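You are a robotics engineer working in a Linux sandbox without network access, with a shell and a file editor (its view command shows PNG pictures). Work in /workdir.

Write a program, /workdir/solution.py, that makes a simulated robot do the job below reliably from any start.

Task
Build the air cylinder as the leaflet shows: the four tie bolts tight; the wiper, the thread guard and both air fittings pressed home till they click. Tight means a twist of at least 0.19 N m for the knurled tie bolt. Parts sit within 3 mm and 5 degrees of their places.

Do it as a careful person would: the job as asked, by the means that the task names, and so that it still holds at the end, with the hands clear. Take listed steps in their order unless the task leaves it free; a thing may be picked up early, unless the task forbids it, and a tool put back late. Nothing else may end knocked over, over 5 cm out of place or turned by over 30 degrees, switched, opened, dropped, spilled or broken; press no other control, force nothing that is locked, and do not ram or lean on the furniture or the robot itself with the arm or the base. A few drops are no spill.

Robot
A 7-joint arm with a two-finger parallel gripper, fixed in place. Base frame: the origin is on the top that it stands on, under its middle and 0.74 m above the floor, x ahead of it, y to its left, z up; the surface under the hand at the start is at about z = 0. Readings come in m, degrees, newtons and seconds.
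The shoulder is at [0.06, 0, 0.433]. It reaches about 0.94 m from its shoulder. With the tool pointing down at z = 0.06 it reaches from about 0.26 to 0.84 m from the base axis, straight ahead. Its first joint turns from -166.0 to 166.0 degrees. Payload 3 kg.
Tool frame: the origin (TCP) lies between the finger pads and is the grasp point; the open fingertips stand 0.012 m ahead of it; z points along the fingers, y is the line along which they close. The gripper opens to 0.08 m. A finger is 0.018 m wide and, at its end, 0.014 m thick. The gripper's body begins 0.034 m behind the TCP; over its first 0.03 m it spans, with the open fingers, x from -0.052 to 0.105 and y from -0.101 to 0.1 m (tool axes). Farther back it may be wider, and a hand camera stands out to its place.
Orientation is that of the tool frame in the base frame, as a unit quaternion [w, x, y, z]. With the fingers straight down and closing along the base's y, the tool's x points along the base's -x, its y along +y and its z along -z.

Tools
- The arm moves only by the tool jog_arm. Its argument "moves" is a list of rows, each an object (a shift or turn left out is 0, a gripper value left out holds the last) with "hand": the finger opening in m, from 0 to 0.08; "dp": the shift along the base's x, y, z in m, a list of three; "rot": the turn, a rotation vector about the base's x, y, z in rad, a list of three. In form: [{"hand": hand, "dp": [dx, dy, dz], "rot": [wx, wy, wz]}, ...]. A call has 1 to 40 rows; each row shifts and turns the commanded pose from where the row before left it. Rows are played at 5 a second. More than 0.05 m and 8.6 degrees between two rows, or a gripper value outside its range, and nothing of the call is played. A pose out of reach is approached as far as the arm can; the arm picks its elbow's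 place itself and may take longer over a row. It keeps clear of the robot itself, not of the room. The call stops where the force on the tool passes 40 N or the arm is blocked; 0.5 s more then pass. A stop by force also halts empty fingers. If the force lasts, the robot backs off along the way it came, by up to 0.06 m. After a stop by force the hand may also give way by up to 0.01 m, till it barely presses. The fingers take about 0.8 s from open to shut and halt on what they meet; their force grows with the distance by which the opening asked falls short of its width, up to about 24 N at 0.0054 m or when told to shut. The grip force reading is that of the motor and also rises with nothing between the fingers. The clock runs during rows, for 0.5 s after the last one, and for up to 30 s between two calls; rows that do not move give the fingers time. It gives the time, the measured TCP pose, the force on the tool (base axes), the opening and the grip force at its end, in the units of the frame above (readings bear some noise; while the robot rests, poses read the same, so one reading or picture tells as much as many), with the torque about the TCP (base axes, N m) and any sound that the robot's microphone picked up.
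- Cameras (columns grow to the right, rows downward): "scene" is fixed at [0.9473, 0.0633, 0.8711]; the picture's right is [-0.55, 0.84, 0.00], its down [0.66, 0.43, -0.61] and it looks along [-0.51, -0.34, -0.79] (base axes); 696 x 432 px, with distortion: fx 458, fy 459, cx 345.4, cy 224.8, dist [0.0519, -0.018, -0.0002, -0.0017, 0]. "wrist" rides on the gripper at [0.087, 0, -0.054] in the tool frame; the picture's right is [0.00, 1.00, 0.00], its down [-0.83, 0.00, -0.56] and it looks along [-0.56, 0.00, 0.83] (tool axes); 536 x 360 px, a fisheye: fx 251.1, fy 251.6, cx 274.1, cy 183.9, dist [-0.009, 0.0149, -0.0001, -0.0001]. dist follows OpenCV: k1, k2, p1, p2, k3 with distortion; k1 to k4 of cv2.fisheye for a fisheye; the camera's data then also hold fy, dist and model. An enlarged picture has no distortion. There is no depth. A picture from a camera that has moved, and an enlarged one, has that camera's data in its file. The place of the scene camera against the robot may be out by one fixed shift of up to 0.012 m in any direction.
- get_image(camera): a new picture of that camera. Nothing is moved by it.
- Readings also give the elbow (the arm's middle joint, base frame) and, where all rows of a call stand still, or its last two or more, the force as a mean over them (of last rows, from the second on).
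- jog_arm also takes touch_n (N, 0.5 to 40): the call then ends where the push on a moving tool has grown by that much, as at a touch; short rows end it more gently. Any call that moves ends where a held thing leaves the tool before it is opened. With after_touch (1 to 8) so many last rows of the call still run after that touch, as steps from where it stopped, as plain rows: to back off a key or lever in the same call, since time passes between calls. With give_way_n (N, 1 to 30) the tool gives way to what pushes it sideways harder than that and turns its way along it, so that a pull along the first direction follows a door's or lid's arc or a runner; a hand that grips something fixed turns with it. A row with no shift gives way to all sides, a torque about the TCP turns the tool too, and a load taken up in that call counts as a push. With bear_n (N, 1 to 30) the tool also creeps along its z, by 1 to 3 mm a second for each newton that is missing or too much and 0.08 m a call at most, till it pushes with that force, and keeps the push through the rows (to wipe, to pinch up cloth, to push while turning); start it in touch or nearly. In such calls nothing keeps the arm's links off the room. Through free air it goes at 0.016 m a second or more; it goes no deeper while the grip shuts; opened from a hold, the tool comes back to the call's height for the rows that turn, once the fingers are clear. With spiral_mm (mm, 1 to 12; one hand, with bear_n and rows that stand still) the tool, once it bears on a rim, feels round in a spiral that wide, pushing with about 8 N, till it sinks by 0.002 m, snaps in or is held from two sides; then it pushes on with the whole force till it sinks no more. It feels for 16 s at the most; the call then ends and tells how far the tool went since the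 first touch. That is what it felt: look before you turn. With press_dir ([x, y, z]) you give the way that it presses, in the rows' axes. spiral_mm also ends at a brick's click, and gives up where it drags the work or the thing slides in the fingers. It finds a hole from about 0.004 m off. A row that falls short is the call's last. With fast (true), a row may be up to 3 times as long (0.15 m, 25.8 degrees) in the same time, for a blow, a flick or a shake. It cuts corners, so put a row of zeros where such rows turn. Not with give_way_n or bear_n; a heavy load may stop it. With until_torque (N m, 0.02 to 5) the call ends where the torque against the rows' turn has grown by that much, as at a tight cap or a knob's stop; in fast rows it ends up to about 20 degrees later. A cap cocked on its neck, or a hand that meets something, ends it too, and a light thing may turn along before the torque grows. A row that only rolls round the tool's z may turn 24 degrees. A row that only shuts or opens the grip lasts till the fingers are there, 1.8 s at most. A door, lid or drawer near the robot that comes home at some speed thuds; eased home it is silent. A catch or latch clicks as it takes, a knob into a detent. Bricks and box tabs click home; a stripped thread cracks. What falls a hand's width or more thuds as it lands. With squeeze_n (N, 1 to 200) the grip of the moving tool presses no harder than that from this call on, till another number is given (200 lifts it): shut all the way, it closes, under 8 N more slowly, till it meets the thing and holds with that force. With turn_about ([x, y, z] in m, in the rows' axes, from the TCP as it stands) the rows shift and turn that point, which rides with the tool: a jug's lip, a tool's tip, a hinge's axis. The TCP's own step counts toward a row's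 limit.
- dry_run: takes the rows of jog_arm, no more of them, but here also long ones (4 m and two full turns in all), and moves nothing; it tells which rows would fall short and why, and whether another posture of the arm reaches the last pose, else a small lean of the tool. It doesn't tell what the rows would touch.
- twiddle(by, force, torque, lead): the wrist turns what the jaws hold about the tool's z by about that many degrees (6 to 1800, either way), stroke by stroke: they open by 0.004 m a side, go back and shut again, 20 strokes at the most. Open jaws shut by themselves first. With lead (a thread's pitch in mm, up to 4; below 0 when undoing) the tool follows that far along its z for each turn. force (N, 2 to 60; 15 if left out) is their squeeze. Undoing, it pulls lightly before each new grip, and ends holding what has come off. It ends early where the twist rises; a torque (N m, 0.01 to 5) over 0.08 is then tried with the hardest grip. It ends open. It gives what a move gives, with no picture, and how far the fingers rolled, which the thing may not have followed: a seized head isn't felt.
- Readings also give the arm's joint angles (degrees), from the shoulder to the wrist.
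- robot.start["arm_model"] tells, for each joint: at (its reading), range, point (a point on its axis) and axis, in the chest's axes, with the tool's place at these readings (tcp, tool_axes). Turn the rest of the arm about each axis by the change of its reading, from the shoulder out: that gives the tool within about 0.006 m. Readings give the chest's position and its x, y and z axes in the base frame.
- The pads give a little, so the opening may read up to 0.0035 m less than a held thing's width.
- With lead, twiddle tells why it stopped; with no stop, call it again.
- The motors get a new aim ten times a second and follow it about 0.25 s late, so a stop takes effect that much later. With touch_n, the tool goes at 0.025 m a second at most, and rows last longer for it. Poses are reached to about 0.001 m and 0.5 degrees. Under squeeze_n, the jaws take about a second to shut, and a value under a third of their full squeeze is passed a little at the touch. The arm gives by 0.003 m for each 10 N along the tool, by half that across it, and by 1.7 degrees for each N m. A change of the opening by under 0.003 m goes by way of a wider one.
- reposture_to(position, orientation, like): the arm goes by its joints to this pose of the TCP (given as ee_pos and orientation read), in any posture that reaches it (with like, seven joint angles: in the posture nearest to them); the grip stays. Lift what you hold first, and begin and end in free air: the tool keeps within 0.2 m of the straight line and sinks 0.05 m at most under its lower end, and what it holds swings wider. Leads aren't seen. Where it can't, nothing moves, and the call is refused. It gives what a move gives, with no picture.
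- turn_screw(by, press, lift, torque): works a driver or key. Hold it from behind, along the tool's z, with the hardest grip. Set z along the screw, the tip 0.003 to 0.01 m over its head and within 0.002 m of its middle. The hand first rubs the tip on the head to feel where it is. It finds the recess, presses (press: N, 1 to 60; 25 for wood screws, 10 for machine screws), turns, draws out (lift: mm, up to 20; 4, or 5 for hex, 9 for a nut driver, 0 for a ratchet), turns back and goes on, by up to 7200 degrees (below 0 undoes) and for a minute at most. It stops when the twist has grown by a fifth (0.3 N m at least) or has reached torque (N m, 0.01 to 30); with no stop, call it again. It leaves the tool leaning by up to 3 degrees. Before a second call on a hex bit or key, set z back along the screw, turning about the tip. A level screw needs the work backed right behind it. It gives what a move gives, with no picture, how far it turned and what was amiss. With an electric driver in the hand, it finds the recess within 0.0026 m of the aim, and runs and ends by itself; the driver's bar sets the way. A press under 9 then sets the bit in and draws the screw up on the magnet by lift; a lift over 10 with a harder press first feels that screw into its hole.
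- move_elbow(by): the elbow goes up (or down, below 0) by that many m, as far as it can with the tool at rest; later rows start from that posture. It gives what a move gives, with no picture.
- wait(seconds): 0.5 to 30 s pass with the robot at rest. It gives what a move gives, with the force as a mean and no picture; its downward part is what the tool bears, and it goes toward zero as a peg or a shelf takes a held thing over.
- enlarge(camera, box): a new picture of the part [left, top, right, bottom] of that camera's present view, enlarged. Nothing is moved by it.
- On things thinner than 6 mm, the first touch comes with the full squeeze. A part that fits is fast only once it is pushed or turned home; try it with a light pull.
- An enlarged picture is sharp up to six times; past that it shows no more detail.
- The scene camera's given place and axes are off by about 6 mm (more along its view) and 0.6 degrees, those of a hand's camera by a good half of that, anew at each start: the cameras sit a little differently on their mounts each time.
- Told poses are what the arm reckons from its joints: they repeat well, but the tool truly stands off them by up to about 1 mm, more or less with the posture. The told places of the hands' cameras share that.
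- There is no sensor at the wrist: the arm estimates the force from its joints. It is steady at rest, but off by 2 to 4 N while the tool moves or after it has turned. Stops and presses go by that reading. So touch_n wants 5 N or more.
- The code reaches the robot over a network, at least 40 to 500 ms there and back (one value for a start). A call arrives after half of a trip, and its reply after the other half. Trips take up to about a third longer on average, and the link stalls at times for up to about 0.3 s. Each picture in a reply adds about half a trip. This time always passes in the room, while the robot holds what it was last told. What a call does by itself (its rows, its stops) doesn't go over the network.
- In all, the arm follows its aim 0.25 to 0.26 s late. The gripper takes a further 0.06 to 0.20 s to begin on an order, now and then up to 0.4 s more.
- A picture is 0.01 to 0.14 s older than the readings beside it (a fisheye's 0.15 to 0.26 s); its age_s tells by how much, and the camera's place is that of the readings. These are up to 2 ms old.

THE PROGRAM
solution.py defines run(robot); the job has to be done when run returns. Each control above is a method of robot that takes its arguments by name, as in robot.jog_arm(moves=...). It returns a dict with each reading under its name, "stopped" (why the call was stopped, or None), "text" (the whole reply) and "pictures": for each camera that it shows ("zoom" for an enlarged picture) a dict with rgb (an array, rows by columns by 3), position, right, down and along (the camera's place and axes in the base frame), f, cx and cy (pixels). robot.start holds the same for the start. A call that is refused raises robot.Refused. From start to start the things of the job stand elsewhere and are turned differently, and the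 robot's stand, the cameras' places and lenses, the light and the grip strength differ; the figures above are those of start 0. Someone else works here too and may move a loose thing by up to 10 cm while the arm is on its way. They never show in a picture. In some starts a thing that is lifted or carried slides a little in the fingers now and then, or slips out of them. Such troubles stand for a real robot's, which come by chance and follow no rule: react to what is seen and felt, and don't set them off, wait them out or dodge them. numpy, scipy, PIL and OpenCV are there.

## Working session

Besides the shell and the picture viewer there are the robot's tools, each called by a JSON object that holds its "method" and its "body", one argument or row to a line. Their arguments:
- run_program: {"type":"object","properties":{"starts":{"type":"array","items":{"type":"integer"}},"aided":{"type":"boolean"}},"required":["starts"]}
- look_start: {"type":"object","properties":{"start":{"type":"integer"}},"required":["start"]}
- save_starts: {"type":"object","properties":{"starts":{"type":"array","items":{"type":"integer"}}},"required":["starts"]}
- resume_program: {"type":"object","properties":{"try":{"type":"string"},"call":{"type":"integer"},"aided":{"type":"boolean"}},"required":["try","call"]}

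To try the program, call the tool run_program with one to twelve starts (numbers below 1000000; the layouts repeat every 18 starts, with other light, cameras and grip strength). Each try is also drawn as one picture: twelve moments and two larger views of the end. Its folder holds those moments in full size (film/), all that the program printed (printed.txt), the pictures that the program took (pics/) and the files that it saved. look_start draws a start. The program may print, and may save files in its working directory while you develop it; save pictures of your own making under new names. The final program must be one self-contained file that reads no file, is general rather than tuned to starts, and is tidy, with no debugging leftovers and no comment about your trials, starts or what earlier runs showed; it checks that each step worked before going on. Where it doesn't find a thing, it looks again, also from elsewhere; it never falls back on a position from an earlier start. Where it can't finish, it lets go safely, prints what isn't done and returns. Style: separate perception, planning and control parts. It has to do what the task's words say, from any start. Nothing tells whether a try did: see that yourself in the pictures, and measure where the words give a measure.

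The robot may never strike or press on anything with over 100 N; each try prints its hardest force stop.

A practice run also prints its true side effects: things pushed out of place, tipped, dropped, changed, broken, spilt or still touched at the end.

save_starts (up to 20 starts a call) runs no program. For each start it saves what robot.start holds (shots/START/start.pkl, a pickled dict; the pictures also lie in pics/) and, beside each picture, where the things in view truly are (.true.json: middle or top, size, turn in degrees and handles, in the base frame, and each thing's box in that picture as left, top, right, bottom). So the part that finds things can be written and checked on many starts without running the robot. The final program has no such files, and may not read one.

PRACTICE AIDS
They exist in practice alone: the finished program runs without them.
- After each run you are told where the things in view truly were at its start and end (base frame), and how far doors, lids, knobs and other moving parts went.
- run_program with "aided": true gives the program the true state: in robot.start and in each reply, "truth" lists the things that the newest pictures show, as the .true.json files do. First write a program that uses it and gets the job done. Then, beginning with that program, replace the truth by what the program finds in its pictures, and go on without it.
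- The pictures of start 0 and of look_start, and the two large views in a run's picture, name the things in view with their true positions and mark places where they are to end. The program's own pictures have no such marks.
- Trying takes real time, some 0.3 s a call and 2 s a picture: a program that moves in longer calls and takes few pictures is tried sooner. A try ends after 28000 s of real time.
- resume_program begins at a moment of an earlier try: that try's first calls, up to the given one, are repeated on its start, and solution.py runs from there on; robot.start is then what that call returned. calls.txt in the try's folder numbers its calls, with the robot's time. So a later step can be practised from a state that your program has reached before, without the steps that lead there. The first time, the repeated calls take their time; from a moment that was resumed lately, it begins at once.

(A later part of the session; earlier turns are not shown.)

```bash
cd /workdir && cat src/c_parts.py src/d_view.py
```

```text
BOLT_HOLES = ((34, 34), (-34, -34), (34, -34), (-34, 34))
PORT = (62, 0)
END_CAP = [(44, 16), (44, 39), (39, 44), (-39, 44), (-44, 39), (-44, -39), (-39, -44), (39, -44), (44, -39),
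           (44, -16), (80, -16), (80, 16)]


@dataclass(eq=False)
class Kind:
    """A kind of thing. Its own frame has its origin at the foot of its upright axis."""
    name: str
    shape: Shape
    colour: str = None
    face: tuple = (0, 0)  # radius and height (mm) of a circle on the face by which it is known
    level: float = 0.0  # the height (m) of its foot where it is laid out
    symmetry: int = 0  # the turn that leaves its looks the same; 0 for any
    lean: float = 0.0  # how far it may lean where it is laid out


BASE = Kind("base", Shape(
    Prism(END_CAP, 10, 36),
    bores=[*(drilling(hole, 3.25, 0.95, 36, 15) for hole in BOLT_HOLES), drilling(PORT, 5.15, 0.95, 36, 15),
           drilling((0, 0), 28.8, 1, 36, 27)]), "blue", (36, 36), symmetry=360)
STOP = Kind("yellow end stop", Shape(tube(15, 0, 14, 1.1)), "yellow", (10, 14))
SEAL = Kind("barrel seal", Shape(tube(28.2, 22, 4.4, 0.75)), "black", (25, 4.4), level=0.010)
ROD = Kind("piston rod", Shape(Lathe(
    [(0, 0), (23.2, 0), (24.7, 1.5), (24.7, 3.4), (24.7, 6.6), (24.7, 13.4), (24.7, 16.6), (24.7, 18.5), (23.2, 20),
     (8, 20), (8, 134.1), (6.8, 135.3), (5.8, 135.3), (5.8, 148.5), (4.8, 149.5), (0, 149.5)])), "grey", (17, 20))
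SENSOR_RING = Kind("sensor ring", Shape(tube(21, 8.3, 9, 1)), "green", (15, 9))
SPACER = Kind("stroke spacer", Shape(tube(13, 8.3, 18, 1)), "white", (10.7, 18))
BUMPER = Kind("bumper ring", Shape(tube(16, 8.3, 10, 1)), "orange", (12, 10))
BARREL = Kind("cylinder barrel", Shape(tube(28.5, 25.1, 90, 0.85)), "grey", (26.8, 90))
HEAD = Kind("cylinder head", Shape(
    Prism(END_CAP, 7, 25), Lathe([(0, 0), (23.8, 0), (24.8, 1), (24.8, 7.5), (18, 7.5), (18, 25), (18, 40), (17, 41), (0, 41)]),
    bores=[*(drilling(hole, 3.45, 1.2, 25, 6) for hole in BOLT_HOLES), drilling(PORT, 5.15, 0.95, 25, 10),
           drilling((0, 0), 11.15, 1, 41, -1)]), "blue", (32, 25), symmetry=360)
BOLT = Kind("tie bolt", Shape(Lathe(
    [(0, 0), (2.2, 0), (2.9, 0.7), (2.9, 115), (6.3, 115), (6.3, 129), (12.4, 129), (12.4, 145), (0, 145)])),
    "black", (8, 145), level=0.005, lean=1.5)
BUSH = Kind("bronze rod bush", Shape(Lathe(
    [(8.25, 0), (10, 0), (11, 1), (11, 20), (15, 20), (15, 27.4), (14.4, 28), (8.85, 28), (8.25, 27.4)])),
    "bronze", (11.7, 28))
WIPER = Kind("rod wiper", Shape(Lathe(
    [(18.3, 0), (21.45, 0), (22, 0.55), (22, 17.15), (21.15, 18), (9.15, 18), (8.5, 17.35), (8.5, 15), (18.3, 15)])),
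    "black", (15, 18))
GUARD = Kind("red thread guard", Shape(Lathe(
    [(0, 16), (6, 16), (6, 0), (8.8, 0), (9.5, 0.7), (9.5, 18.4), (7.9, 20), (0, 20)])), "red", (5, 20))
FITTING = Shape(Lathe(
    [(2.9, 0), (4.2, 0), (5, 0.8), (5, 11), (8.5, 11), (8.5, 23), (8.5, 31), (7.5, 32), (3.8, 32), (2.9, 31.1)]))
YELLOW_FITTING = Kind("yellow air fitting", FITTING, "yellow", (5.7, 32), level=0.029)
GREEN_FITTING = Kind("green air fitting", FITTING, "green", (5.7, 32), level=0.029)

FIXTURE = Kind("fixture", Shape(box(-64, 89, -94, 94, 0, 10), box(-12, 12, 44, 75, 10, 24), box(-12, 12, -75, -44, 10, 24)))
BLOCK = Kind("bolt block", Shape(box(-115, 115, -50, 50, 0, 40)), "wood", (20, 40), symmetry=180)
SEAL_REST = Kind("seal rest", Shape(box(-40, 40, -20, 20, 0, 3), box(-40, 40, 12, 20, 3, 10), box(-40, 40, -20, -12, 3, 10)),
                 "white", (10, 10), symmetry=180)
LEAFLET = Kind("leaflet", Shape(box(-303, 0, -215, 215, -1, 0)))
LEAFLET_LEAN = 60
WALL = Kind("wall", Shape(box(-1, 0, -450, 450, 0, 700)))
STAND = Kind("robot's stand", Shape(
    box(-205, 146, -127, 222, 68, 100), Lathe([(0, 100), (85, 100), (85, 300), (120, 380), (120, 500), (0, 500)], (55, 0))))
FINGER = Shape(box(-9.7, 9.7, 0, 15.5, -7, 12.7), box(-11.5, 11.5, 0, 22, -17, -6), box(-12, 12, 0, 27, -34, -16))


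@dataclass
class Step:
    """One part of the leaflet: where it goes and how it is handled. Lengths are in mm."""
    kind: Kind
    mate: Kind  # what it is aimed by
    seat: tuple  # where its foot ends, in the mate's frame
    width: float  # its width where it is gripped
    grip: tuple  # the heights on it of the fingertips and of the top of the gripped stretch
    gates: tuple  # the heights over its seat at which it meets a rim
    pitches: tuple = (0,)  # leans of the hand with which it can be put in, the best first
    release: float = 0.0  # the height over its seat at which the hand has to let go
    yaw: float = 0.0
    clicks: bool = False


STEPS = (
    Step(STOP, BASE, (0, 0, 22), 30, (10, 14), (5,), release=4.5),
    Step(SEAL, BASE, (0, 0, 27), 56.4, (1.5, 4.4), (9,), release=8),
    Step(ROD, BASE, (0, 0, 36), 16, (112, 134), (0,)),
    Step(SENSOR_RING, ROD, (0, 0, 20), 42, (2, 9), (115.3,), release=85),
    Step(SPACER, ROD, (0, 0, 29), 26, (7, 18), (106.3,), release=71),
    Step(BUMPER, ROD, (0, 0, 47), 32, (2, 10), (88.3,), release=58),
    Step(BARREL, BASE, (0, 0, 31.4), 57, (66, 90), (24.6, 4.6), pitches=(-52,)),
    Step(HEAD, BASE, (0, 0, 114.4), 36, (30, 41), (57, 7), yaw=90),
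    *(Step(BOLT, HEAD, (*hole, -90), 24.8, (132.5, 145), (115, 11.6)) for hole in BOLT_HOLES),
    Step(BUSH, HEAD, (0, 0, 21), 30, (21, 28), (36, 20)),
    Step(WIPER, HEAD, (0, 0, 34), 44, (4, 18), (8,), clicks=True),
    Step(GUARD, HEAD, (0, 0, 57), 19, (6, 20), (14.5,), clicks=True),
    Step(YELLOW_FITTING, HEAD, (*PORT, 14), 17, (17, 32), (11,), clicks=True),
    Step(GREEN_FITTING, BASE, (*PORT, 25), 17, (13, 32), (11,), pitches=(37, 33, 41), clicks=True),
)


# ======================================================================================
# Perception
# ======================================================================================

def slopes_of(rgb):
    even = 4.6 * (rgb + 5.0) ** 0.8
    return [cv2.Sobel(even, -1, *order, scale=1 / 8) for order in ((1, 0), (0, 1))]


def contrast_across(gx, gy, nx, ny):
    across, along = gx * nx + gy * ny, gx * ny - gy * nx
    return np.sqrt(np.maximum((across * across - 3 * along * along).sum(-1), 0))


def edge_weight(contrast):
    """Near 1 for a clear edge, near 0 for grain."""
    return contrast ** 2 / (contrast ** 2 + 6.0 ** 2)


class View:
    """An undistorted picture, the poses of tool and camera, and what is known to block the sight."""

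    def __init__(self, picture, tool, mount, blockers=()):
        self.rgb = cv2.GaussianBlur(np.asarray(picture["rgb"], np.float32), (0, 0), 0.8)
        self.size = np.array(self.rgb.shape[1::-1])
        self.focal, self.centre = picture["f"], np.array([picture["cx"], picture["cy"]])
        self.tool, self.pose, self.blockers = tool, tool @ mount, list(blockers)
        self.slopes = slopes_of(self.rgb)

    @property
    def eye(self):
        return self.pose[:3, 3]

    def project(self, points):
        local = (np.asarray(points) - self.eye) @ self.pose[:3, :3]
        return self.focal * local[..., :2] / np.maximum(local[..., 2:], 1e-4) + self.centre

    def on_level(self, pixel, z):
        ray = self.pose[:3, :3] @ np.r_[(np.asarray(pixel) - self.centre) / self.focal, 1.0]
        return self.eye + ray * (z - self.eye[2]) / min(ray[2], -1e-3)

    def pixel_size(self, point):
        return max(float((point - self.eye) @ self.pose[:3, 2]), 0.02) / self.focal

    def covers(self, pixels, margin=3):
        return np.all((pixels > margin) & (pixels < self.size - 1 - margin), axis=-1)

    def sees(self, points, blockers=()):
        seen = self.covers(self.project(points))
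        for shape, pose in [*self.blockers, *blockers]:
            back = inverse(pose)
            seen[seen] = ~shape.hides(apply(back, self.eye), apply(back, points[seen]))
        return seen

    @staticmethod
    def sample(image, pixels):
        return cv2.remap(image, np.float32(pixels), None, cv2.INTER_LINEAR, borderMode=cv2.BORDER_REPLICATE)

    def colours(self, points):
        return self.sample(self.rgb, self.project(points)[None])[0]

    def contrast(self, pixels, normals):
        """How strong an edge runs at pixels (n, m, 2) across the normals (n, 2)."""
        slopes = (self.sample(slope, pixels) for slope in self.slopes)
        return contrast_across(*slopes, *np.float32(normals.T[:, :, None, None])) * self.covers(pixels, 1)


class Trace:
    """The edges of a shape as one view should show them, and their match with that view."""

    def __init__(self, view, shape, pose, blockers=(), count=60):
        spacing = max(2 * np.pi * min(shape.reach, 0.025) / count, 2 * view.pixel_size(pose[:3, 3]))
        points, tangents, outline = shape.visible_edges(apply(inverse(pose), view.eye), spacing)
        seen = view.sees(apply(pose, points), blockers)
        self.view, self.share = view, float(seen.mean())
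        self.points, self.tangents = points[seen], tangents[seen]
        self.weights = np.where(outline[seen], 1.0, 0.4)

    def lay_out(self, pose):
        """The edge points in the room and in the picture, and the edges' normals there."""
        points = apply(pose, self.points)
        pixels = self.view.project(points)
        along = unit(self.view.project(apply(pose, self.points + 1e-4 * self.tangents)) - pixels)
        return points, pixels, np.c_[-along[:, 1], along[:, 0]]

    def match(self, pose, window):
        """For each edge point: where it is, how its picture moves across the edge when it is
        shifted, how far off (px) the nearest edge in the picture lies, and how good that is."""
        points, pixels, normals = self.lay_out(pose)
        offsets = np.arange(-np.ceil(2.5 * window) - 1, np.ceil(2.5 * window) + 2)
        contrast = self.view.contrast(pixels[:, None] + normals[:, None] * offsets[:, None], normals)
        left, mid, right = contrast[:, :-2], contrast[:, 1:-1], contrast[:, 2:]
        peak = (mid > left) & (mid >= right)
        where = offsets[1:-1] + peak * 0.5 * (right - left) / np.maximum(2 * mid - left - right, 1e-6)
        nearness = peak * np.exp(-0.5 * (where / window) ** 2)
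        best = np.arange(len(points)), np.argmax(nearness * mid / (mid + 20.0), axis=1)
        moved = self.view.project(points[:, None] + 1e-5 * np.eye(3)) - pixels[:, None]
        slope = np.einsum("nij,nj->ni", moved, normals) / 1e-5
        return points, slope, where[best], nearness[best] * edge_weight(mid[best])

    def scores(self, pose, shifts):
        """The share of the edges that the picture bears out, for each shift of the pose."""
        points, _, normals = self.lay_out(pose)
        contrast = self.view.contrast(self.view.project(points[:, None] + shifts), normals)
        return self.weights @ edge_weight(contrast) / self.weights.sum()


@dataclass
class Fit:
    pose: np.ndarray
    support: float = 0.0
    share: float = 0.0


def refine(views, shape, pose, freedom, blockers=(), pivot=(0, 0, 0), windows=(3, 2, 1.5, 1, 1), prior=None):
    """Draws the shape's edges onto those of the views. freedom is a 6 x n matrix whose columns
    are the shifts and turns (about pivot) by which the pose may plausibly differ from prior."""
    traces = [Trace(view, shape, pose, blockers, 100) for view in views]
    traces = [trace for trace in traces if len(trace.points) >= 8]
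    if not traces:
        return Fit(pose)
    prior = pose if prior is None else prior
    change = np.r_[apply(pose, pivot) - apply(prior, pivot), to_rotvec(pose[:3, :3] @ prior[:3, :3].T)]
    amounts = np.linalg.lstsq(freedom, change, rcond=None)[0]
    for window in np.repeat(windows, 2):
        matrix, vector = np.eye(len(amounts)), -amounts
        for trace in traces:
            points, slope, offset, quality = trace.match(pose, window)
            jacobian = np.c_[slope, np.cross(points - apply(pose, pivot), slope)] @ freedom
            weighted = jacobian.T * (quality * trace.weights * 0.5)
            matrix, vector = matrix + weighted @ jacobian, vector + weighted @ offset
        step = np.linalg.solve(matrix, vector)
        amounts, pose = amounts + step, nudged(pose, freedom @ step, pivot)
    borne = sum(trace.match(pose, 1.3)[3] @ trace.weights for trace in traces)
    return Fit(pose, borne / sum(trace.weights.sum() for trace in traces), max(trace.share for trace in traces))


def freedom_of(shift=(0, 0, 0), angle=(0, 0, 0), axes=np.eye(3)):
    """The freedom to shift (m) along and to turn (degrees) about the given axes."""
    spread = np.r_[shift, np.radians(angle)]
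    return (np.kron(np.eye(2), axes) * spread)[:, spread > 0]


def slide(view, shape, pose, reach, axes=np.eye(3)[:2], blockers=()):
    """The shift of the pose, by up to reach along two axes, that fits the view best."""
    trace = Trace(view, shape, pose, blockers, 40)
    if len(trace.points) < 8:
        return Fit(pose)
    count = int(min(np.ceil(reach / (1.5 * view.pixel_size(apply(pose, shape.middle)))), 30))
    steps = np.linspace(-reach, reach, 2 * count + 1)
    shifts = np.stack(np.meshgrid(steps, steps), -1).reshape(-1, 2) @ axes
    scores = trace.scores(pose, shifts)
    return Fit(shifted(pose, shifts[np.argmax(scores)]), float(scores.max()), trace.share)
```

```bash
cd /workdir && cat src/e_search.py src/f_bench.py
```

```text
class Overhead:
    """A view redrawn as if its camera looked straight down, as maps of its edges by direction."""

    DIRECTIONS = 12

    def __init__(self, view):
        centre = view.on_level(view.size / 2, 0.0)
        self.eye, self.cell = view.eye, max(view.pixel_size(centre), 0.8 * MM)
        corners = np.array([view.on_level(view.size * corner, 0.0) for corner in np.ndindex(2, 2)])
        corners = np.clip(corners, centre - 350 * self.cell, centre + 350 * self.cell)
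        x, y = np.meshgrid(*(np.arange(corners[:, i].min(), corners[:, i].max(), self.cell) for i in (0, 1)))
        self.grid = np.dstack([x, y, 0 * x])
        pixels = view.project(self.grid)
        slopes, covered = slopes_of(view.sample(view.rgb, pixels)), view.covers(pixels)
        self.maps = []
        for angle in np.arange(self.DIRECTIONS) * np.pi / self.DIRECTIONS:
            weight = edge_weight(contrast_across(*slopes, float(np.cos(angle)), float(np.sin(angle))) / 2)
            self.maps.append(np.uint16(255 * cv2.GaussianBlur(weight, (0, 0), 0.7) * covered))

    def search(self, kind, level, count):
        """The poses at which the rims of that kind's face are best borne out."""
        rims = kind.shape.rims(kind.face[1] * MM)
        nearer = 1 - (level + kind.face[1] * MM) / self.eye[2]
        border = int(kind.shape.radius / nearer / self.cell) + 2
        maps, (rows, cols) = [np.pad(edges, border) for edges in self.maps], self.grid.shape[:2]
        best, best_yaw = np.zeros((rows, cols), np.uint16), np.zeros((rows, cols))
        for yaw in np.arange(0, max(kind.symmetry, 1), min(4.0, 0.2 / kind.shape.radius)):
            offsets = np.round(rims[:, :3] @ turn("z", yaw).T * MM / nearer / self.cell).astype(int) + border
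            normals = np.degrees(np.arctan2(rims[:, 4], rims[:, 3])) + yaw + 90
            score = np.zeros_like(best)
            for (x, y, _), direction in zip(offsets, np.round(normals / 180 * self.DIRECTIONS).astype(int)):
                score += maps[direction % self.DIRECTIONS][y:y + rows, x:x + cols]
            best_yaw[score > best] = yaw
            best = np.maximum(best, score)
        poses = []
        for _ in range(count):
            row, col = np.unravel_index(np.argmax(best), best.shape)
            face = self.eye + (self.grid[row, col] - self.eye) * nearer
            poses.append(frame(turn("z", best_yaw[row, col]), (*face[:2], level)))
            cv2.circle(best, (int(col), int(row)), 10, 0, -1)
        return poses


def tool_of(reply):
    return frame(Rotation.from_quat(np.roll(reply["orientation"], -1)).as_matrix(), reply["ee_pos"])


def camera_of(picture):
    axes = np.array([picture["right"], picture["down"], picture["along"]]).T
    return frame(Rotation.from_matrix(axes).as_matrix(), picture["position"])


def fingers_of(tool, opening):
    return [(FINGER, tool @ frame(turn("z", side)) @ frame(None, (0, opening / 2, 0))) for side in (0, 180)]


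class Camera:
    """The wrist camera and its place on the tool."""

    def __init__(self, robot):
        picture = robot.start["pictures"]["wrist"]
        self.robot, self.focal = robot, picture["f"]
        self.centre, self.size = np.array([picture["cx"], picture["cy"]]), np.array(picture["rgb"].shape[1::-1])
        self.told_mount = inverse(tool_of(robot.start)) @ camera_of(picture)
        self.mount = self.told_mount

    def take(self, tool, opening, point, radius):
        """An enlarged view of all that lies within radius of point."""
        x, y, z = local = apply(inverse(tool @ self.mount), point)
        middle = self.centre + self.focal * np.arctan2(np.hypot(x, y), z) * unit((x, y))
        half = int(np.clip(self.focal * np.arctan(radius / norm(local)), 40, self.size.min() / 2 - 1))
        left, top = np.clip(np.round(middle) - half, 0, self.size - 2 * half - 1).astype(int).tolist()
        picture = self.robot.enlarge(camera="wrist", box=[left, top, left + 2 * half, top + 2 * half])["pictures"]["zoom"]
        tool = frame(camera_of(picture)[:3, :3] @ self.told_mount[:3, :3].T, tool[:3, 3])
        return View(picture, tool, self.mount, fingers_of(tool, opening))

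    def calibrate(self, sightings):
        """Corrects the mount from (view, pose of the base) pairs. Returns the base's true pose
        and how far the sightings then disagree."""
        top = (0, 0, BASE.shape.height)

        def base_of(x):
            return frame(turn("z", x[8]), (x[6], x[7], 0.0))

        def misses(x):
            rows = []
            for view, pose in sightings:
                seen, base = view.tool @ nudged(self.told_mount, x[:6]) @ inverse(view.pose) @ pose, base_of(x)
                rows += [(apply(seen, top) - apply(base, top)) / MM,
                         np.degrees(to_rotvec(seen[:3, :3] @ base[:3, :3].T)) * (1.5, 1.5, 3)]
            return np.concatenate([*rows, x[:3] / MM / 30, np.degrees(x[3:6]) / 5])

        first = sightings[0][1]
        result = optimize.least_squares(misses, [*np.zeros(6), *first[:2, 3], heading(first)], loss="soft_l1", f_scale=0.5)
        self.mount = nudged(self.told_mount, result.x[:6])
        return base_of(result.x), float(np.std(result.fun)) * MM


HUES = {"red": (-15, 10), "orange": (10, 23), "bronze": (23, 34), "yellow": (34, 65), "green": (100, 170),
        "blue": (190, 230), "wood": (12, 45)}
SHADES = {"black": (0, 0.8), "grey": (0.6, 9), "white": (1.15, 9)}
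CLEAR_FIT, FAIR_FIT = 0.6, 0.45


@dataclass(eq=False)
class Thing:
    kind: Kind
    pose: np.ndarray = None
    support: float = 0.0  # how well it was seen there; 0 when it has since been missed
    loose: bool = True

    @property
    def body(self):
        return self.kind.shape, self.pose

    @property
    def middle(self):
        return apply(self.pose, self.kind.shape.middle)


class Bench:
    """What is known of the things on the bench, and how views add to it."""

    def __init__(self):
        self.base, self.fixture, self.leaflet, self.wall = (Thing(kind, loose=False) for kind in (BASE, FIXTURE, LEAFLET, WALL))
        self.parts = [Thing(step.kind) for step in STEPS]
        self.things = [Thing(STAND, np.eye(4), loose=False), self.base, self.fixture, self.leaflet, self.wall,
                       Thing(BLOCK), *self.parts, Thing(SEAL_REST)]
        self.table_colour = np.ones(3)

    def thing(self, kind):
        return next(thing for thing in self.things if thing.kind is kind)

    def bodies(self, *without):
        return [thing.body for thing in self.things if thing.pose is not None and thing not in without]

    def floor(self, *without):
        """The height above which no loose thing is met, wherever it may have been put."""
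        tops = [thing.kind.level + thing.kind.shape.height for thing in self.things if thing.loose and thing not in without]
        return max(tops) + 0.025

    def set_base(self, pose):
        self.base.pose = self.fixture.pose = pose
        self.set_leaflet(pose @ frame(turn("y", LEAFLET_LEAN), (-0.2, 0, 0)))

    def set_leaflet(self, pose):
        """The leaflet stands before a wall, so the arm stays on this side of it."""
        self.leaflet.pose = pose
        behind = apply(inverse(self.base.pose), pose[:3, 3])[0] - 0.21
        self.wall.pose = self.base.pose @ frame(None, (behind, 0, 0))

    def has_colour(self, view, kind, pose):
        around = np.linspace(0, 2 * np.pi, 24, endpoint=False)
        radius, height = kind.face
        points = np.c_[radius * np.cos(around), radius * np.sin(around), height + 0 * around] * MM
        colour = np.median(view.colours(apply(pose, points)), axis=0) / self.table_colour
        hue, saturation, value = cv2.cvtColor(np.float32([[colour]]), cv2.COLOR_RGB2HSV)[0, 0]
        if kind.colour in HUES:
            low, high = HUES[kind.colour]
            return saturation > 0.22 and (hue - low) % 360 <= high - low
        low, high = SHADES[kind.colour]
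        return saturation * min(value, 1) < 0.2 and low <= value <= high

    def fit(self, view, thing, pose, reach=0.0):
        """The thing's pose near the given one, standing on the same level."""
        kind, others = thing.kind, self.bodies(thing)
        if reach:
            pose = slide(view, kind.shape, pose, reach, blockers=others).pose
        freedom = freedom_of((0.004, 0.004, 0.0004), (kind.lean, kind.lean, 2 if kind.symmetry else 0))
        return refine([view], kind.shape, pose, freedom, others, (0, 0, kind.face[1] * MM), (3, 2, 1.5, 1))

    def find_base(self, view):
        self.table_colour = np.median(view.rgb[::4, ::4].reshape(-1, 3), axis=0)
        fits = [fit_base(view, pose) for pose in Overhead(view).search(BASE, 0.0, 3)]
        best = max(fits, key=lambda fit: fit.support * fit.share)
        if best.support * best.share < CLEAR_FIT:
            return False
        self.set_base(frame(turn("z", heading(best.pose)), (*best.pose[:2, 3], 0.0)))
        return True

    def find_leaflet(self, view):
        guess = self.leaflet.pose
        poses = [nudged(guess, (*guess[:3, 1] * aside, 0, 0, np.radians(yaw))) for aside in (-0.09, 0.09) for yaw in range(-10, 11)]
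        best = max((slide(view, LEAFLET.shape, pose, 0.09) for pose in poses), key=lambda fit: fit.support)
        best = refine([view], LEAFLET.shape, best.pose, freedom_of((0.01, 0.01, 0.003), (1, 1, 2)), windows=(6, 4, 3, 2, 1))
        if best.support > FAIR_FIT:
            self.set_leaflet(best.pose)
        return best.support > FAIR_FIT

    def notice(self, view, content=CLEAR_FIT):
        """Checks the loose things that a wide view should show, and searches it for those that are
        not known as well as content."""
        loose = [thing for thing in self.things if thing.loose]
        for thing in loose:
            if thing.support and view.covers(view.project(thing.middle), 20):
                fit = self.fit(view, thing, thing.pose, 0.004)
                if fit.share > 0.7 and fit.support < 0.38:
                    thing.support = 0.0
        wanted = dict.fromkeys(thing.kind for thing in loose if thing.support < content)
        overhead = Overhead(view) if wanted else None
        for kind in wanted:
            alike = [thing for thing in loose if thing.kind is kind]
            for pose in overhead.search(kind, kind.level, 4 + 2 * len(alike)):
                if self.has_colour(view, kind, pose):
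                    self.consider(view, alike, pose)

    def consider(self, view, alike, pose):
        """Takes the pose for one of several like things, if it is better founded than what is known."""
        def is_there(other):
            return other.pose is not None and norm(other.pose[:3, 3] - pose[:3, 3]) < 0.02

        thing = min(alike, key=lambda other: (not is_there(other), other.support))
        fit = self.fit(view, thing, pose)
        support = fit.support * min(fit.share / 0.75, 1.0)
        rivals = [other.support if other.loose else 1.0 for other in (self.base, *self.parts) if is_there(other)]
        if support > max(thing.support, FAIR_FIT, *rivals):
            thing.pose, thing.support = at_height(fit.pose, pose[2, 3]), support


def fit_base(view, pose):
    freedom = freedom_of((0.01, 0.01, 0.01), (1, 1, 2))
    return refine([view], BASE.shape, pose, freedom, pivot=(0, 0, BASE.shape.height), windows=(5, 4, 3, 2, 1.5, 1, 1))


def fit_held(view, shape, hold, others):
    """The pose of a held shape that was at hold in the tool's frame and may have slid between the pads."""
    pose, axes = view.tool @ hold, view.tool[:3, :3]
    pivot = apply(inverse(hold), (0, 0, 0.006))
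    freedom = freedom_of((0.002, 0.0005, 0.002), (0.7, 3, 1), axes)
    best = Fit(pose)
    for angle in (0, 5, -5, 11, -11, 18, -18):
        guess = nudged(pose, np.r_[0, 0, 0, np.radians(angle) * axes[:, 1]], pivot)
        guess = slide(view, shape, guess, 0.006 if angle else 0.003, axes.T[[0, 2]], others).pose
        fit = refine([view], shape, guess, freedom, others, pivot, (8, 5, 3, 2, 1.5, 1))
        best = max(best, fit, key=lambda fit: fit.support)
        if best.support > CLEAR_FIT:
            break
    return best
```

```bash
cd /workdir && cat src/g_kin.py src/h_plan.py src/i_grasp.py
```

```text
# ======================================================================================
# Planning
# ======================================================================================

TOOL_DOWN = np.diag([-1.0, 1.0, -1.0])


def tool_pose(point, yaw, pitch=0.0):
    """The tool at point. Its camera looks toward yaw, and the fingers lean that way by pitch."""
    return frame(turn("z", yaw) @ turn("y", -pitch) @ TOOL_DOWN, point)


def tool_yaw(pose):
    return float(np.degrees(np.arctan2(-pose[0, 1], pose[1, 1])))


class Kinematics:
    """The arm as robot.start describes it."""

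    def __init__(self, start):
        model, chest = start["arm_model"], np.array(start["chest position"])
        self.zero, self.limits = np.array(model["at"]), np.array(model["range"])
        self.points, self.axes = np.array(model["point"]) + chest, unit(model["axis"])
        self.tool = frame(tool_of(start)[:3, :3], model["tcp"] + chest)
        self.shoulder = self.points[0]

    def bearing(self, point):
        return float(np.degrees(np.arctan2(point[1] - self.shoulder[1], point[0] - self.shoulder[0])))

    def distance(self, point):
        return norm((np.asarray(point) - self.shoulder)[:2])

    def forward(self, joints):
        """The tool's pose, and a point and the direction of each joint's axis."""
        rotation, shift, points, axes = np.eye(3), np.zeros(3), [], []
        for point, axis, angle in zip(self.points, self.axes, np.radians(joints - self.zero)):
            points.append(rotation @ point + shift)
            axes.append(rotation @ axis)
            rotation = rotation @ from_rotvec(axis * angle)
            shift = points[-1] - rotation @ point
        return frame(rotation, shift) @ self.tool, np.array(points), np.array(axes)

    def solve(self, pose, margin=3.0, seed=None):
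        """Joint angles for the pose with the elbow upright, or None if it is out of reach."""
        low, high = self.limits[:, 0] + margin, self.limits[:, 1] - margin
        if seed is None:
            bearing, middle = self.bearing(pose[:3, 3] - 0.2 * pose[:3, 2]), self.limits[6].mean()
            seed = [bearing, 25, 0, 125, 0, 30, middle + wrap(bearing - tool_yaw(pose) - middle)]
        joints = np.clip(seed, low, high)
        for step in range(40):
            tool, points, axes = self.forward(joints)
            miss = np.r_[pose[:3, 3] - tool[:3, 3], 0.3 * cv2.Rodrigues(pose[:3, :3] @ tool[:3, :3].T)[0][:, 0]]
            if step > 6 and norm(miss) < 2e-4:
                return joints
            jacobian = np.c_[np.cross(axes, tool[:3, 3] - points), 0.3 * axes].T
            upright = np.array([0, 0, 1.0, 0, 0.3, 0, 0]) * (2e-3 if step < 7 else 0.0)
            matrix = jacobian.T @ jacobian + np.diag(upright + 2e-5 + 0.01 * norm(miss))
            change = np.degrees(np.linalg.solve(matrix, jacobian.T @ miss - upright * np.radians(joints)))
            joints = np.clip(joints + change * min(1.0, 30.0 / (np.abs(change).max() + 1e-9)), low, high)
        return None




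@dataclass
class Stance:
    pose: np.ndarray
    joints: np.ndarray


def box_gap(points, boxes):
    """The least distance of points from boxes (n, 3, 2), by the axis along which it is widest."""
    gaps = np.maximum(boxes[:, None, :, 0] - points, points - boxes[:, None, :, 1])
    return float(gaps.max(-1).min(initial=1.0))


def box_corners(boxes):
    return np.array([corner for sides in boxes for corner in itertools.product(*sides)])


def segment_gap(points, a, b):
    share = np.clip((points - a) @ (b - a) / norm(b - a) ** 2, 0, 1)
    return float(np.linalg.norm(points - a - share[:, None] * (b - a), axis=1).min(initial=1.0))


class Space:
    """The room that obstacles leave to the arm, for one opening of the hand and one load."""

    BODY = np.array([[(-21, 21), (-102, 102), (-44, -34)], [(-31, 31), (-102, 102), (-110, -44)],
                     [(-52, -28), (-17, 17), (-82, -43)], [(76, 110), (-14, 14), (-82, -47)],
                     [(28, 85), (-10, 10), (-98, -66)], [(-44, 44), (-44, 44), (-210, -110)],
                     [(-35, 35), (-90, 0), (-155, -112)]]) * MM
    BODY_CORNERS = box_corners(BODY)
    BODY_MARGIN = 0.005
    FREE_AIR = 0.022
    EASY_REACH = 0.5

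    def __init__(self, kinematics, obstacles, opening, load=None):
        self.kinematics, self.load = kinematics, load
        self.points = np.vstack([apply(pose, shape.cloud) for shape, pose in obstacles])
        self.fingers = np.array([[(-wide, wide), sorted((side * opening / 2 / MM, side * (opening / 2 / MM + thick))), span]
                                 for wide, thick, span in ((9, 15, (-6, 12)), (10, 21, (-17, -6)), (11, 26, (-34, -17)))
                                 for side in (-1, 1)]) * MM
        if load:
            self.load_box = np.c_[load[0].low, load[0].high][None] * MM

    def stance(self, pose, seed=None):
        joints = self.kinematics.solve(pose, seed=seed)
        return None if joints is None else Stance(pose, joints)

    def lowest(self, pose):
        corners = [self.BODY_CORNERS, box_corners(self.fingers[:2])]
        if self.load:
            corners.append(apply(self.load[1], box_corners(self.load_box)))
        return float(apply(pose, np.vstack(corners))[:, 2].min())

    def hand_gap(self, pose, fingers=True):
        """The clearance of the hand; its body has to keep farther off than its fingers."""
        local = apply(inverse(pose), self.points)
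        local = local[np.all(np.abs(local - (0.02, 0, -0.1)) < 0.18, axis=1)]
        gap = min(box_gap(local, self.BODY), apply(pose, self.BODY_CORNERS)[:, 2].min()) - self.BODY_MARGIN
        return min(gap, box_gap(local, self.fingers)) if fingers else gap

    def arm_gap(self, joints):
        tool, points, axes = self.kinematics.forward(joints)
        elbow, wrist = points[3], points[4]
        near = self.points[self.points[:, 2] > min(elbow[2], wrist[2]) - 0.2]
        return min(segment_gap(near, elbow, wrist), segment_gap(near, wrist, apply(tool, (0, 0, -0.207))),
                   segment_gap(near, wrist - 0.05 * axes[5], wrist + 0.05 * axes[5]), wrist[2]) - 0.065

    def load_gap(self, pose):
        return box_gap(apply(inverse(pose @ self.load[1]), self.points), self.load_box) if self.load else 1.0

    def gap(self, stance):
        return min(self.hand_gap(stance.pose), self.arm_gap(stance.joints), self.load_gap(stance.pose))

    def line_is_clear(self, a, b):
        """Whether a straight shift keeps its distance, or at least the distance that it starts with."""
        shift = b.pose[:3, 3] - a.pose[:3, 3]
        poses = [shifted(a.pose, share * shift) for share in np.linspace(0, 1, int(norm(shift) / 0.012) + 2)]
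        for gap in (self.hand_gap, self.load_gap):
            least = min(gap(a.pose) - 2 * MM, 0.008)
            if any(gap(pose) < least for pose in poses[1:]):
                return False
        return self.arm_gap(b.joints) > 0

    def swing_is_clear(self, a, b, floor):
        for share in np.linspace(0, 1, int(np.abs(b.joints - a.joints).max() / 4) + 3):
            joints = a.joints + share * (b.joints - a.joints)
            pose = self.kinematics.forward(joints)[0]
            if self.lowest(pose) < floor - 0.015 or self.gap(Stance(pose, joints)) < self.FREE_AIR:
                return False
        return True

    def way_up(self, start, floor):
        """Stances, joined by straight lines, from start to where hand and load are above floor."""
        rise = floor - self.lowest(start.pose)
        if rise < 2 * MM:
            return [start]
        point = start.pose[:3, 3]
        bearing = self.kinematics.bearing(point) + (0 if self.kinematics.distance(point) < self.EASY_REACH else 180)
        for length in (0, 0.02, 0.04, 0.07, 0.1, 0.14, 0.18, 0.23):
            for swerve in (0, 35, -35, 70, -70) if length else (0,):
                aside = length * turn("z", bearing + swerve)[:, 0]
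                top = self.stance(shifted(start.pose, aside + rise * UP), start.joints)
                if top is None:
                    continue
                for across, up in ((0.5, 0.5), (0.5, 0.08), (1, 0.3), (0, 0.4)) if length else ((0, 0.5),):
                    via = self.stance(shifted(start.pose, across * aside + up * rise * UP), start.joints)
                    if via and self.line_is_clear(start, via) and self.line_is_clear(via, top):
                        return [start, top] if across == up or not length else [start, via, top]
        return None

    def route(self, start, goal, floor):
        """The way up from start and the way down to goal, whose tops a swing by the joints links."""
        for height in np.arange(floor, 0.36, 0.035):
            up, down = self.way_up(start, height), self.way_up(goal, height)
            if up and down and self.swing_is_clear(up[-1], down[-1], floor):
                return up, down[::-1]
        return None

    def viewpoints(self, mount, point, distance, floor, joints, yaws=range(0, 360, 30)):
        """Stances from which the camera sees point from that distance, the handiest first.
        They look down at a slant, since flat faces glare when they are seen square on."""
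        options = []
        for yaw, pitch in itertools.product(yaws, (0, 15, 30)):
            sight = tool_pose((0, 0, 0), yaw, pitch + 20)[:3, 2]
            pose = tool_pose(point - distance * sight, yaw, pitch) @ frame(None, -mount[:3, 3])
            stance = self.stance(raised(pose, max(floor - self.lowest(pose), 0)))
            if stance and self.kinematics.distance(pose[:3, 3]) > 0.3:
                options.append((effort(joints, stance.joints) + 4 * pitch, stance))
        for _, stance in sorted(options, key=lambda option: option[0]):
            eye = apply(stance.pose, mount[:3, 3])
            if self.gap(stance) > self.FREE_AIR and not STAND.shape.hides(eye, np.array([point]))[0]:
                yield stance


def effort(a, b):
    return float(np.abs(a - b) @ (0.5, 0.5, 0.3, 0.3, 0.2, 0.2, 0.25))


PAD = np.array([(x, 0, z) for x in np.linspace(-9, 9, 19) for z in np.linspace(-5.5, 12, 18)]) * MM
SHIFT_PITCHES = (10, -10, 20, -20, 30, -30, -40, -50, -60)


def grasp_pose(step, pose, yaw, pitch):
    """The tool's pose with the pads' contact centred on the axis of the upright part."""
    tool = tool_pose((0, 0, 0), yaw, pitch)
    pad, (tips, top) = apply(tool, PAD), np.array(step.grip) * MM
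    contact = pad[pad[:, 2] <= pad[:, 2].min() + top - tips].mean(0)
    tool = shifted(tool, (-contact[0], -contact[1], tips - pad[:, 2].min()))
    return frame(aligning(UP, pose[:3, 2]), pose[:3, 3]) @ tool


def opening_for(step):
    return min(step.width * MM + 0.014, 0.08)


def best_stances(space, poses, joints, fingers=True):
    """The stances for those (pose, cost) options that are in reach and clear, the best first."""
    options = []
    for pose, cost in poses:
        gap = space.hand_gap(pose, fingers)
        stance = space.stance(pose) if gap > 1.5 * MM else None
        if stance and space.arm_gap(stance.joints) > 0:
            slack = np.abs(space.kinematics.limits - stance.joints[:, None]).min()
            cost += effort(joints, stance.joints) + 10 * max(15 - gap / MM, 0) + 8 * max(15 - slack, 0)
            options.append((cost + abs(stance.joints[2]), stance))
    return [stance for _, stance in sorted(options, key=lambda option: option[0])]


def grasps(space, step, pose, pitch, joints):
    if step.kind.symmetry:
        yaws = [(heading(pose) + yaw, abs(wrap(2 * yaw + 180))) for yaw in range(0, 360, 15)]
    else:
        yaws = [(yaw, 0) for yaw in range(0, 360, 10)]
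    return best_stances(space, [(grasp_pose(step, pose, yaw, pitch), cost) for yaw, cost in yaws], joints)


def placings(space, kind, seat, hold, joints, fingers=False):
    """Stances that put a part, held at hold in the tool's frame, at seat."""
    yaws = [0] if kind.symmetry else range(0, 360, 15)
    facing = tool_yaw(seat @ inverse(hold)) - heading(seat)
    poses = [seat @ frame(turn("z", 0 if kind.symmetry else yaw - facing)) @ inverse(hold) for yaw in yaws]
    return best_stances(space, [(pose, 0) for pose in poses], joints, fingers)
```

```bash
cd /workdir && cat src/k_arm.py src/m_job.py; cat dev/dbg.py dev/mk.sh
```

```text
# ======================================================================================
# Control
# ======================================================================================

class Setback(Exception):
    """A step did not go as planned."""


class Arm:
    """The arm's moves, and its last readings."""

    WIDE = 0.08

    def __init__(self, robot):
        self.robot, self.kinematics, self.sounds = robot, Kinematics(robot.start), []
        self.note(robot.start)

    def note(self, reply, at_rest=False):
        self.reply, self.at_rest = reply, at_rest
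        self.pose, self.joints, self.opening = tool_of(reply), np.array(reply["joint angles"]), reply["opening"]
        return reply["stopped"]

    @property
    def stance(self):
        return Stance(self.pose, self.joints)

    def jog(self, rows, **options):
        return self.note(self.robot.jog_arm(moves=rows, **options), "dp" not in rows[-1])

    def rest(self):
        if not self.at_rest:
            self.note(self.robot.wait(seconds=0.5), True)

    def line(self, goal, speed=0.2, hand=None, **options):
        """Moves straight to goal. Returns why it was stopped, or None."""
        shift, rotation = goal[:3, 3] - self.pose[:3, 3], to_rotvec(goal[:3, :3] @ self.pose[:3, :3].T)
        count = int(np.clip(np.ceil(max(norm(shift) / (0.2 * speed), norm(rotation) / 0.1)), 1, 39))
        rows = [{"dp": (shift / count).tolist(), "rot": (rotation / count).tolist()} for _ in range(count)]
        if hand is not None:
            rows[0]["hand"] = float(hand)
        return self.jog([*rows, {"rot": [0.0, 0.0, 0.0]}], **options)

    def swing(self, stance):
        """Goes by the joints; a swing that is refused as too wide is made in halves."""
        orientation = np.roll(Rotation.from_matrix(stance.pose[:3, :3]).as_quat(), 1)
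        try:
            return self.note(self.robot.reposture_to(
                position=stance.pose[:3, 3].tolist(), orientation=orientation.tolist(), like=stance.joints.tolist()))
        except self.robot.Refused as refusal:
            if np.abs(stance.joints - self.joints).max() < 20:
                raise Setback(f"the arm found no way: {refusal}") from None
            halfway = (self.joints + stance.joints) / 2
            return self.swing(Stance(self.kinematics.forward(halfway)[0], halfway)) or self.swing(stance)

    def follow(self, stances):
        """Goes through free air along straight lines."""
        for stance in stances:
            self.expect(stance.pose, self.line(stance.pose))

    def expect(self, pose, stopped):
        if stopped or norm(pose[:3, 3] - self.pose[:3, 3]) > 0.012:
            raise Setback(f"the arm fell short ({stopped or 'out of reach'})")

    def settle(self, goal, point=(0, 0, 0), tolerance=0.3 * MM):
        """Takes out what friction has left of the way to goal, as measured at a point of the tool."""
        for _ in range(4):
            if norm((apply(goal, point) - apply(self.pose, point)) * (1, 1, 0.6)) < tolerance and angle_between(goal, self.pose) < 0.3:
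                return
            self.line(goal)

    def set_hand(self, opening):
        self.jog([{"hand": float(opening)}, {"rot": [0.0, 0.0, 0.0]}])


class Handler:
    """Looking, travelling, gripping and letting go."""

    def __init__(self, robot):
        self.arm, self.camera, self.bench = Arm(robot), Camera(robot), Bench()
        self.held, self.hold = None, None

    def space(self, *without, opening=None, loaded=True):
        load = (self.held.kind.shape, self.hold) if self.held and loaded else None
        return Space(self.arm.kinematics, self.bench.bodies(self.held, *without), opening or self.arm.opening, load)

    def look(self, point, radius):
        self.arm.rest()
        view = self.camera.take(self.arm.pose, self.arm.opening, point, radius)
        if self.held:
            self.held.pose = view.tool @ self.hold
        return view

    def set_out(self, space, stances, floor=None):
        """Goes to the top of the way down to the first stance that has a route; returns that way."""
        for stance in itertools.islice(stances, 8):
            route = space.route(self.arm.stance, stance, floor or self.bench.floor(self.held))
            if route:
                up, down = route
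                self.arm.follow(up[1:])
                self.arm.expect(down[0].pose, self.arm.swing(down[0]))
                return down
        return None

    def visit(self, point, distance, floor, **options):
        space = self.space()
        way = self.set_out(space, space.viewpoints(self.camera.mount, point, distance, floor, self.arm.joints, **options), floor)
        if way:
            self.arm.follow(way[1:])
        return bool(way)

    def find_base(self):
        """Looks down from where the hand starts, and then round about."""
        above = at_height(self.arm.pose, 0.42)
        self.arm.line(above)
        bearing = self.arm.kinematics.bearing(above[:3, 3])
        for yaw, pitch in ((0, -15), (0, 10), (90, 10), (180, 10), (-90, 10)):
            stance = self.space().stance(tool_pose(above[:3, 3], bearing + yaw, pitch))
            if stance:
                self.arm.swing(stance)
                if self.bench.find_base(self.look(apply(stance.pose, (-0.07, 0, 0.4)), 0.32)):
                    return
        raise Setback("the base was not found")

    def calibrate(self):
        """Learns the camera's mount and the base's pose from views of the base from all sides."""
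        base, sightings = self.bench.base, []
        bearing = self.arm.kinematics.bearing(base.middle)
        for yaw, distance in ((-90, 0.24), (0, 0.24), (90, 0.24), (180, 0.24), (135, 0.34), (-45, 0.34),
                              (45, 0.28), (150, 0.28), (-70, 0.28)):
            if self.visit(base.middle, distance, self.bench.floor(), yaws=[bearing + yaw]):
                view = self.look(base.middle, 0.085)
                guesses = [slide(view, BASE.shape, raised(base.pose, z * MM), 0.018) for z in (-6, -2, 2, 6)]
                fit = fit_base(view, max(guesses, key=lambda guess: guess.support).pose)
                if fit.support > 0.5:
                    sightings.append((view, fit.pose))
            if len(sightings) == 6:
                break
        if len(sightings) < 3:
            raise Setback("the base was not seen clearly enough to calibrate the camera")
        pose, spread = self.camera.calibrate(sightings)
        dbg('calibrated', len(sightings), spread / MM, pose[:3, 3] / MM, heading(pose))
        self.bench.set_base(pose)

    def find_leaflet(self):
        for yaw in (180, 160, 200):
            middle = self.bench.leaflet.middle
            if self.visit(middle, 0.42, 0.28, yaws=[heading(self.bench.base.pose) + yaw]):
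                if self.bench.find_leaflet(self.look(middle, 0.35)):
                    return

    def survey(self, content):
        kinematics = self.arm.kinematics
        for x, y in ((-0.09, 0), (-0.09, 0.32), (0.16, 0.32), (0.16, 0), (0.16, -0.32), (-0.09, -0.32)):
            point = apply(self.bench.base.pose, (x, y, 0))
            point += max(0.27 - kinematics.distance(point), 0) * turn("z", kinematics.bearing(point))[:, 0]
            if self.visit(point, 0.5, 0.25):
                self.bench.notice(self.look(point, 0.26), content)

    def seek(self, thing):
        """Looks for a thing round where it last was, and then all over the bench."""
        if thing.pose is not None:
            point = thing.middle
            if self.visit(point, 0.36, self.bench.floor()):
                self.bench.notice(self.look(point, 0.18))
        if not thing.support:
            self.survey(CLEAR_FIT)
        if not thing.support:
            raise Setback("it was not found")

    def approach(self, step, thing, pitches):
        """Brings the open hand close before the thing; returns the pose at which to grip it."""
        opening = opening_for(step)
        for pitch in pitches:
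            standoff = (thing.kind.shape.height - step.grip[0] * MM) / np.cos(np.radians(pitch)) + 0.025
            space = self.space(opening=max(opening, self.arm.opening))
            stances = grasps(self.space(thing, opening=opening), step, thing.pose, pitch, self.arm.joints)
            stances = (space.stance(grasp.pose @ frame(None, (0, 0, -standoff)), grasp.joints) for grasp in stances)
            way = self.set_out(space, filter(None, stances))
            if way:
                break
        else:
            return None
        before = [other.pose for other in self.bench.things]
        self.bench.notice(self.look(thing.middle, 0.2))
        if not thing.support or any(has_moved(pose, other.pose) for pose, other in zip(before, self.bench.things)):
            raise Setback("something has been moved")
        self.arm.follow(way[1:])
        if self.arm.opening < opening - MM:
            self.arm.set_hand(opening)
        fit = self.bench.fit(self.look(thing.middle, thing.kind.shape.reach + 0.008), thing, thing.pose, 0.005)
        dbg('close look', fit.support, (fit.pose - thing.pose)[:3, 3] / MM, tilt(fit.pose), 'pitch', pitch)
        if fit.support < 0.4:
            thing.support = 0.0
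            raise Setback("it is not where it was seen")
        thing.pose = at_height(fit.pose, thing.pose[2, 3])
        return grasp_pose(step, thing.pose, tool_yaw(way[-1].pose), pitch)

    def grip(self, step, thing, grasp):
        arm = self.arm
        arm.expect(grasp, arm.line(grasp, hand=opening_for(step), touch_n=8))
        arm.settle(grasp)
        arm.set_hand(0.0)
        if not -4.5 < arm.opening / MM - step.width < 1.5:
            arm.set_hand(opening_for(step))
            raise Setback("the fingers did not close on it")
        self.held, self.hold = thing, inverse(arm.pose) @ thing.pose
        self.hold[1, 3] -= apply(self.hold, (0, 0, np.mean(step.grip) * MM))[1]
        sunk = BLOCK.shape.height - thing.pose[2, 3] if thing.kind.lean or thing.kind.shape is FITTING else 0.0
        lifted = shifted(arm.pose, (sunk + 0.008) * thing.pose[:3, 2])
        arm.expect(lifted, arm.line(lifted, 0.06))

    def measure_hold(self):
        shape = self.held.kind.shape
        view = self.look(apply(self.arm.pose @ self.hold, shape.middle), shape.reach + 0.006)
        fit = fit_held(view, shape, self.hold, self.bench.bodies(self.held))
        hold = inverse(view.tool) @ fit.pose
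        dbg('hold', fit.support, (hold - self.hold)[:3, 3] / MM, np.degrees(to_rotvec(hold[:3, :3] @ self.hold[:3, :3].T)))
        if fit.support > 0.4:
            self.hold, self.held.pose = hold, fit.pose
        return fit.support > 0.4

    def let_go(self, step, rise):
        self.arm.set_hand(step.width * MM + 0.007)
        self.held.pose, self.held = self.arm.pose @ self.hold, None
        self.arm.line(raised(self.arm.pose, rise), 0.1)


def has_moved(before, after):
    return after is not None and (before is None or norm(after[:3, 3] - before[:3, 3]) > 0.012)


# ======================================================================================
# The job
# ======================================================================================

class Job(Handler):

    def seat_of(self, step, mate=None):
        mate = self.bench.thing(step.mate).pose if mate is None else mate
        return mate @ frame(turn("z", step.yaw), np.array(step.seat) * MM)

    def sight_seat(self, step):
        """The seat as it appears from the arm's present posture."""
        mate = self.bench.thing(step.mate)
        view = self.look(mate.middle, mate.kind.shape.reach)
        freedom = freedom_of((0.001, 0.001, 0.0005), (0, 0, 0.5 if mate.kind.symmetry else 0))
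        fit = refine([view], mate.kind.shape, mate.pose, freedom, self.bench.bodies(mate), windows=(4, 3, 2, 1.5, 1))
        dbg('mate', fit.support, fit.share, (fit.pose - mate.pose)[:3, 3] / MM, heading(fit.pose) - heading(mate.pose))
        return self.seat_of(step, fit.pose if fit.support > FAIR_FIT else None)

    def insert(self, step, thing):
        arm, seat = self.arm, self.seat_of(step)
        rod = self.bench.thing(ROD)
        hover = step.gates[0] * MM + 0.025
        if not rod.loose and step.seat[:2] == (0, 0):
            hover = rod.pose[2, 3] + ROD.shape.height + 0.012 - seat[2, 3]
        space = self.space()
        stances = placings(self.space(rod), thing.kind, raised(seat, step.release * MM), self.hold, arm.joints)
        stances = (space.stance(raised(stance.pose, hover - step.release * MM), stance.joints) for stance in stances)
        way = self.set_out(space, filter(None, stances))
        if not way:
            raise Setback("there is no way to its place")
        arm.follow(way[1:])
        self.measure_hold()
        seat = self.sight_seat(step)
        if not thing.kind.symmetry:
            seat = frame(aligning(thing.pose[:3, 2], UP) @ thing.pose[:3, :3], seat[:3, 3])
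        goal = seat @ inverse(self.hold)

        def report(label):
            dbg(label, (apply(arm.pose, self.hold[:3, 3]) - seat[:3, 3]) / MM, angle_between(goal, arm.pose))
        for gate in step.gates:
            if arm.line(raised(goal, (gate + 2.5) * MM), 0.05, touch_n=8):
                break
            report('gate')
            arm.settle(raised(goal, (gate + 2) * MM), self.hold[:3, 3])
            report('settled')
        arm.line(raised(goal, (step.release or -4) * MM), 0.012, touch_n=7)
        report('down')
        if step.clicks:
            arm.line(raised(goal, -0.012), 0.006, touch_n=30)
            report('pressed')
        if thing.kind is BOLT:
            for _ in range(3):
                arm.note(self.arm.robot.twiddle(by=1800, torque=0.25, lead=1.0))
                if arm.reply['stopped']:
                    break
        self.let_go(step, max(0.03, thing.kind.shape.height - step.grip[0] * MM + 0.02, (hover - step.release * MM) * (thing.kind is not BOLT)))
        thing.pose, thing.loose = self.seat_of(step), False
        arm.set_hand(0.08)
        view = self.look(thing.middle, thing.kind.shape.reach + 0.01)
        others = self.bench.bodies(thing)
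        guess = slide(view, thing.kind.shape, thing.pose, 0.005, np.array([UP, 0.2 * view.tool[:3, 1]]), others)
        fit = refine([view], thing.kind.shape, guess.pose, freedom_of((0.0005, 0.0005, 0.003), (0, 0, 1 if thing.kind.symmetry else 0)), others)
        dbg('seated', fit.support, fit.share, (fit.pose - thing.pose)[:3, 3] / MM, fit.pose[2, 3] / MM, heading(fit.pose) - heading(thing.pose))
        if fit.support > FAIR_FIT:
            thing.pose = fit.pose

    def run(self):
        self.find_base()
        self.calibrate()
        self.find_leaflet()
        self.survey(0.8)
        for step, thing in zip(STEPS, self.bench.parts):
            dbg('=====', thing.kind.name)
            for attempt in range(3):
                try:
                    if not thing.support:
                        self.seek(thing)
                    grasp = self.approach(step, thing, (*step.pitches, *SHIFT_PITCHES))
                    self.grip(step, thing, grasp)
                    break
                except Setback as setback:
                    print(thing.kind.name, setback)
            self.insert(step, thing)


def run(robot):
    Job(robot).run()

# ---------------- development wrapper ----------------
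import pickle as _pickle, traceback as _tb
_STD={'clock','ee_pos','orientation','contact_force','mean force','moment','opening','grip_force','joint angles','elbow',"joints allow a turn about the tool's z of",'chest position','chest axes'}
_LOG=[]; _VIEWS={}; _N=[0]; _FITS=[]; _MISC={}
np.set_printoptions(suppress=True,linewidth=200,precision=2)
def dbg(*a): _LOG.append('    '+' '.join(str(x) for x in a))
class _Spy:
    def __init__(s,r): s._r=r; s.start=r.start; s.Refused=r.Refused
    def __getattr__(s,name):
        f=getattr(s._r,name)
        def call(**kw):
            _N[0]+=1
            try: r=f(**kw)
            except s.Refused as e:
                _LOG.append(f'{_N[0]} {name} REFUSED {e}'); raise
            o={k:v for k,v in kw.items() if k not in('moves','position','orientation','like','camera')}
            if 'moves' in kw:
                o['n']=len(kw['moves']); o['dp']=(sum(np.array(m.get('dp',[0,0,0.])) for m in kw['moves'])*1000).round(1).tolist()
                for m in kw['moves']:
                    if 'hand' in m: o['hand']=round(m['hand']*1000,1)
            line=f'{_N[0]} {name} '+' '.join(f'{k}={v}' for k,v in o.items())
            if 'ee_pos' in r:
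                line+=f" -> t={r['clock']} p={(np.array(r['ee_pos'])*1000).round(1).tolist()} F={r['contact_force']} w={r['opening']*1000:.1f} g={r['grip_force']}"
                ex=[l for l in r['text'].splitlines() if l.split(':')[0] not in _STD and not l.startswith('truth')]
                if r.get('stopped'): line+=f" STOPPED<{r['stopped']}>"
                if ex: line+=' | '+' | '.join(ex)
            if 'truth' in r: _MISC.setdefault('truth',{})[_N[0]]=r['truth']
            _LOG.append(line); return r
        return call
_take=Camera.take
def _t(s,*a,**k):
    v=_take(s,*a,**k); v.n=_N[0]; _VIEWS[v.n]=dict(tool=v.tool,mount=s.mount,opening=a[1]); _MISC['mount']=s.mount; return v
Camera.take=_t
_refine=refine
_NAMES={id(v.shape):k for k,v in list(globals().items()) if isinstance(v,Kind)}
def refine(views,shape,pose,*a,**k):
    f=_refine(views,shape,pose,*a,**k); _FITS.append((views[0].n,_NAMES.get(id(shape)),f.pose,f.support,f.share)); return f
_run=run
def run(robot):
    try: _run(_Spy(robot))
    except Exception: print(_tb.format_exc()[-1500:]); _LOG.append(_tb.format_exc())
    finally:
        open('log.txt','w').write('\n'.join(_LOG)+'\n'); _pickle.dump(dict(views=_VIEWS,fits=_FITS,**_MISC),open('dbg.pkl','wb'))
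#!/bin/sh
cd /workdir && cat src/*.py "$@" dev/dbg.py > solution.py && python3 -B -c "import solution" && echo built
```

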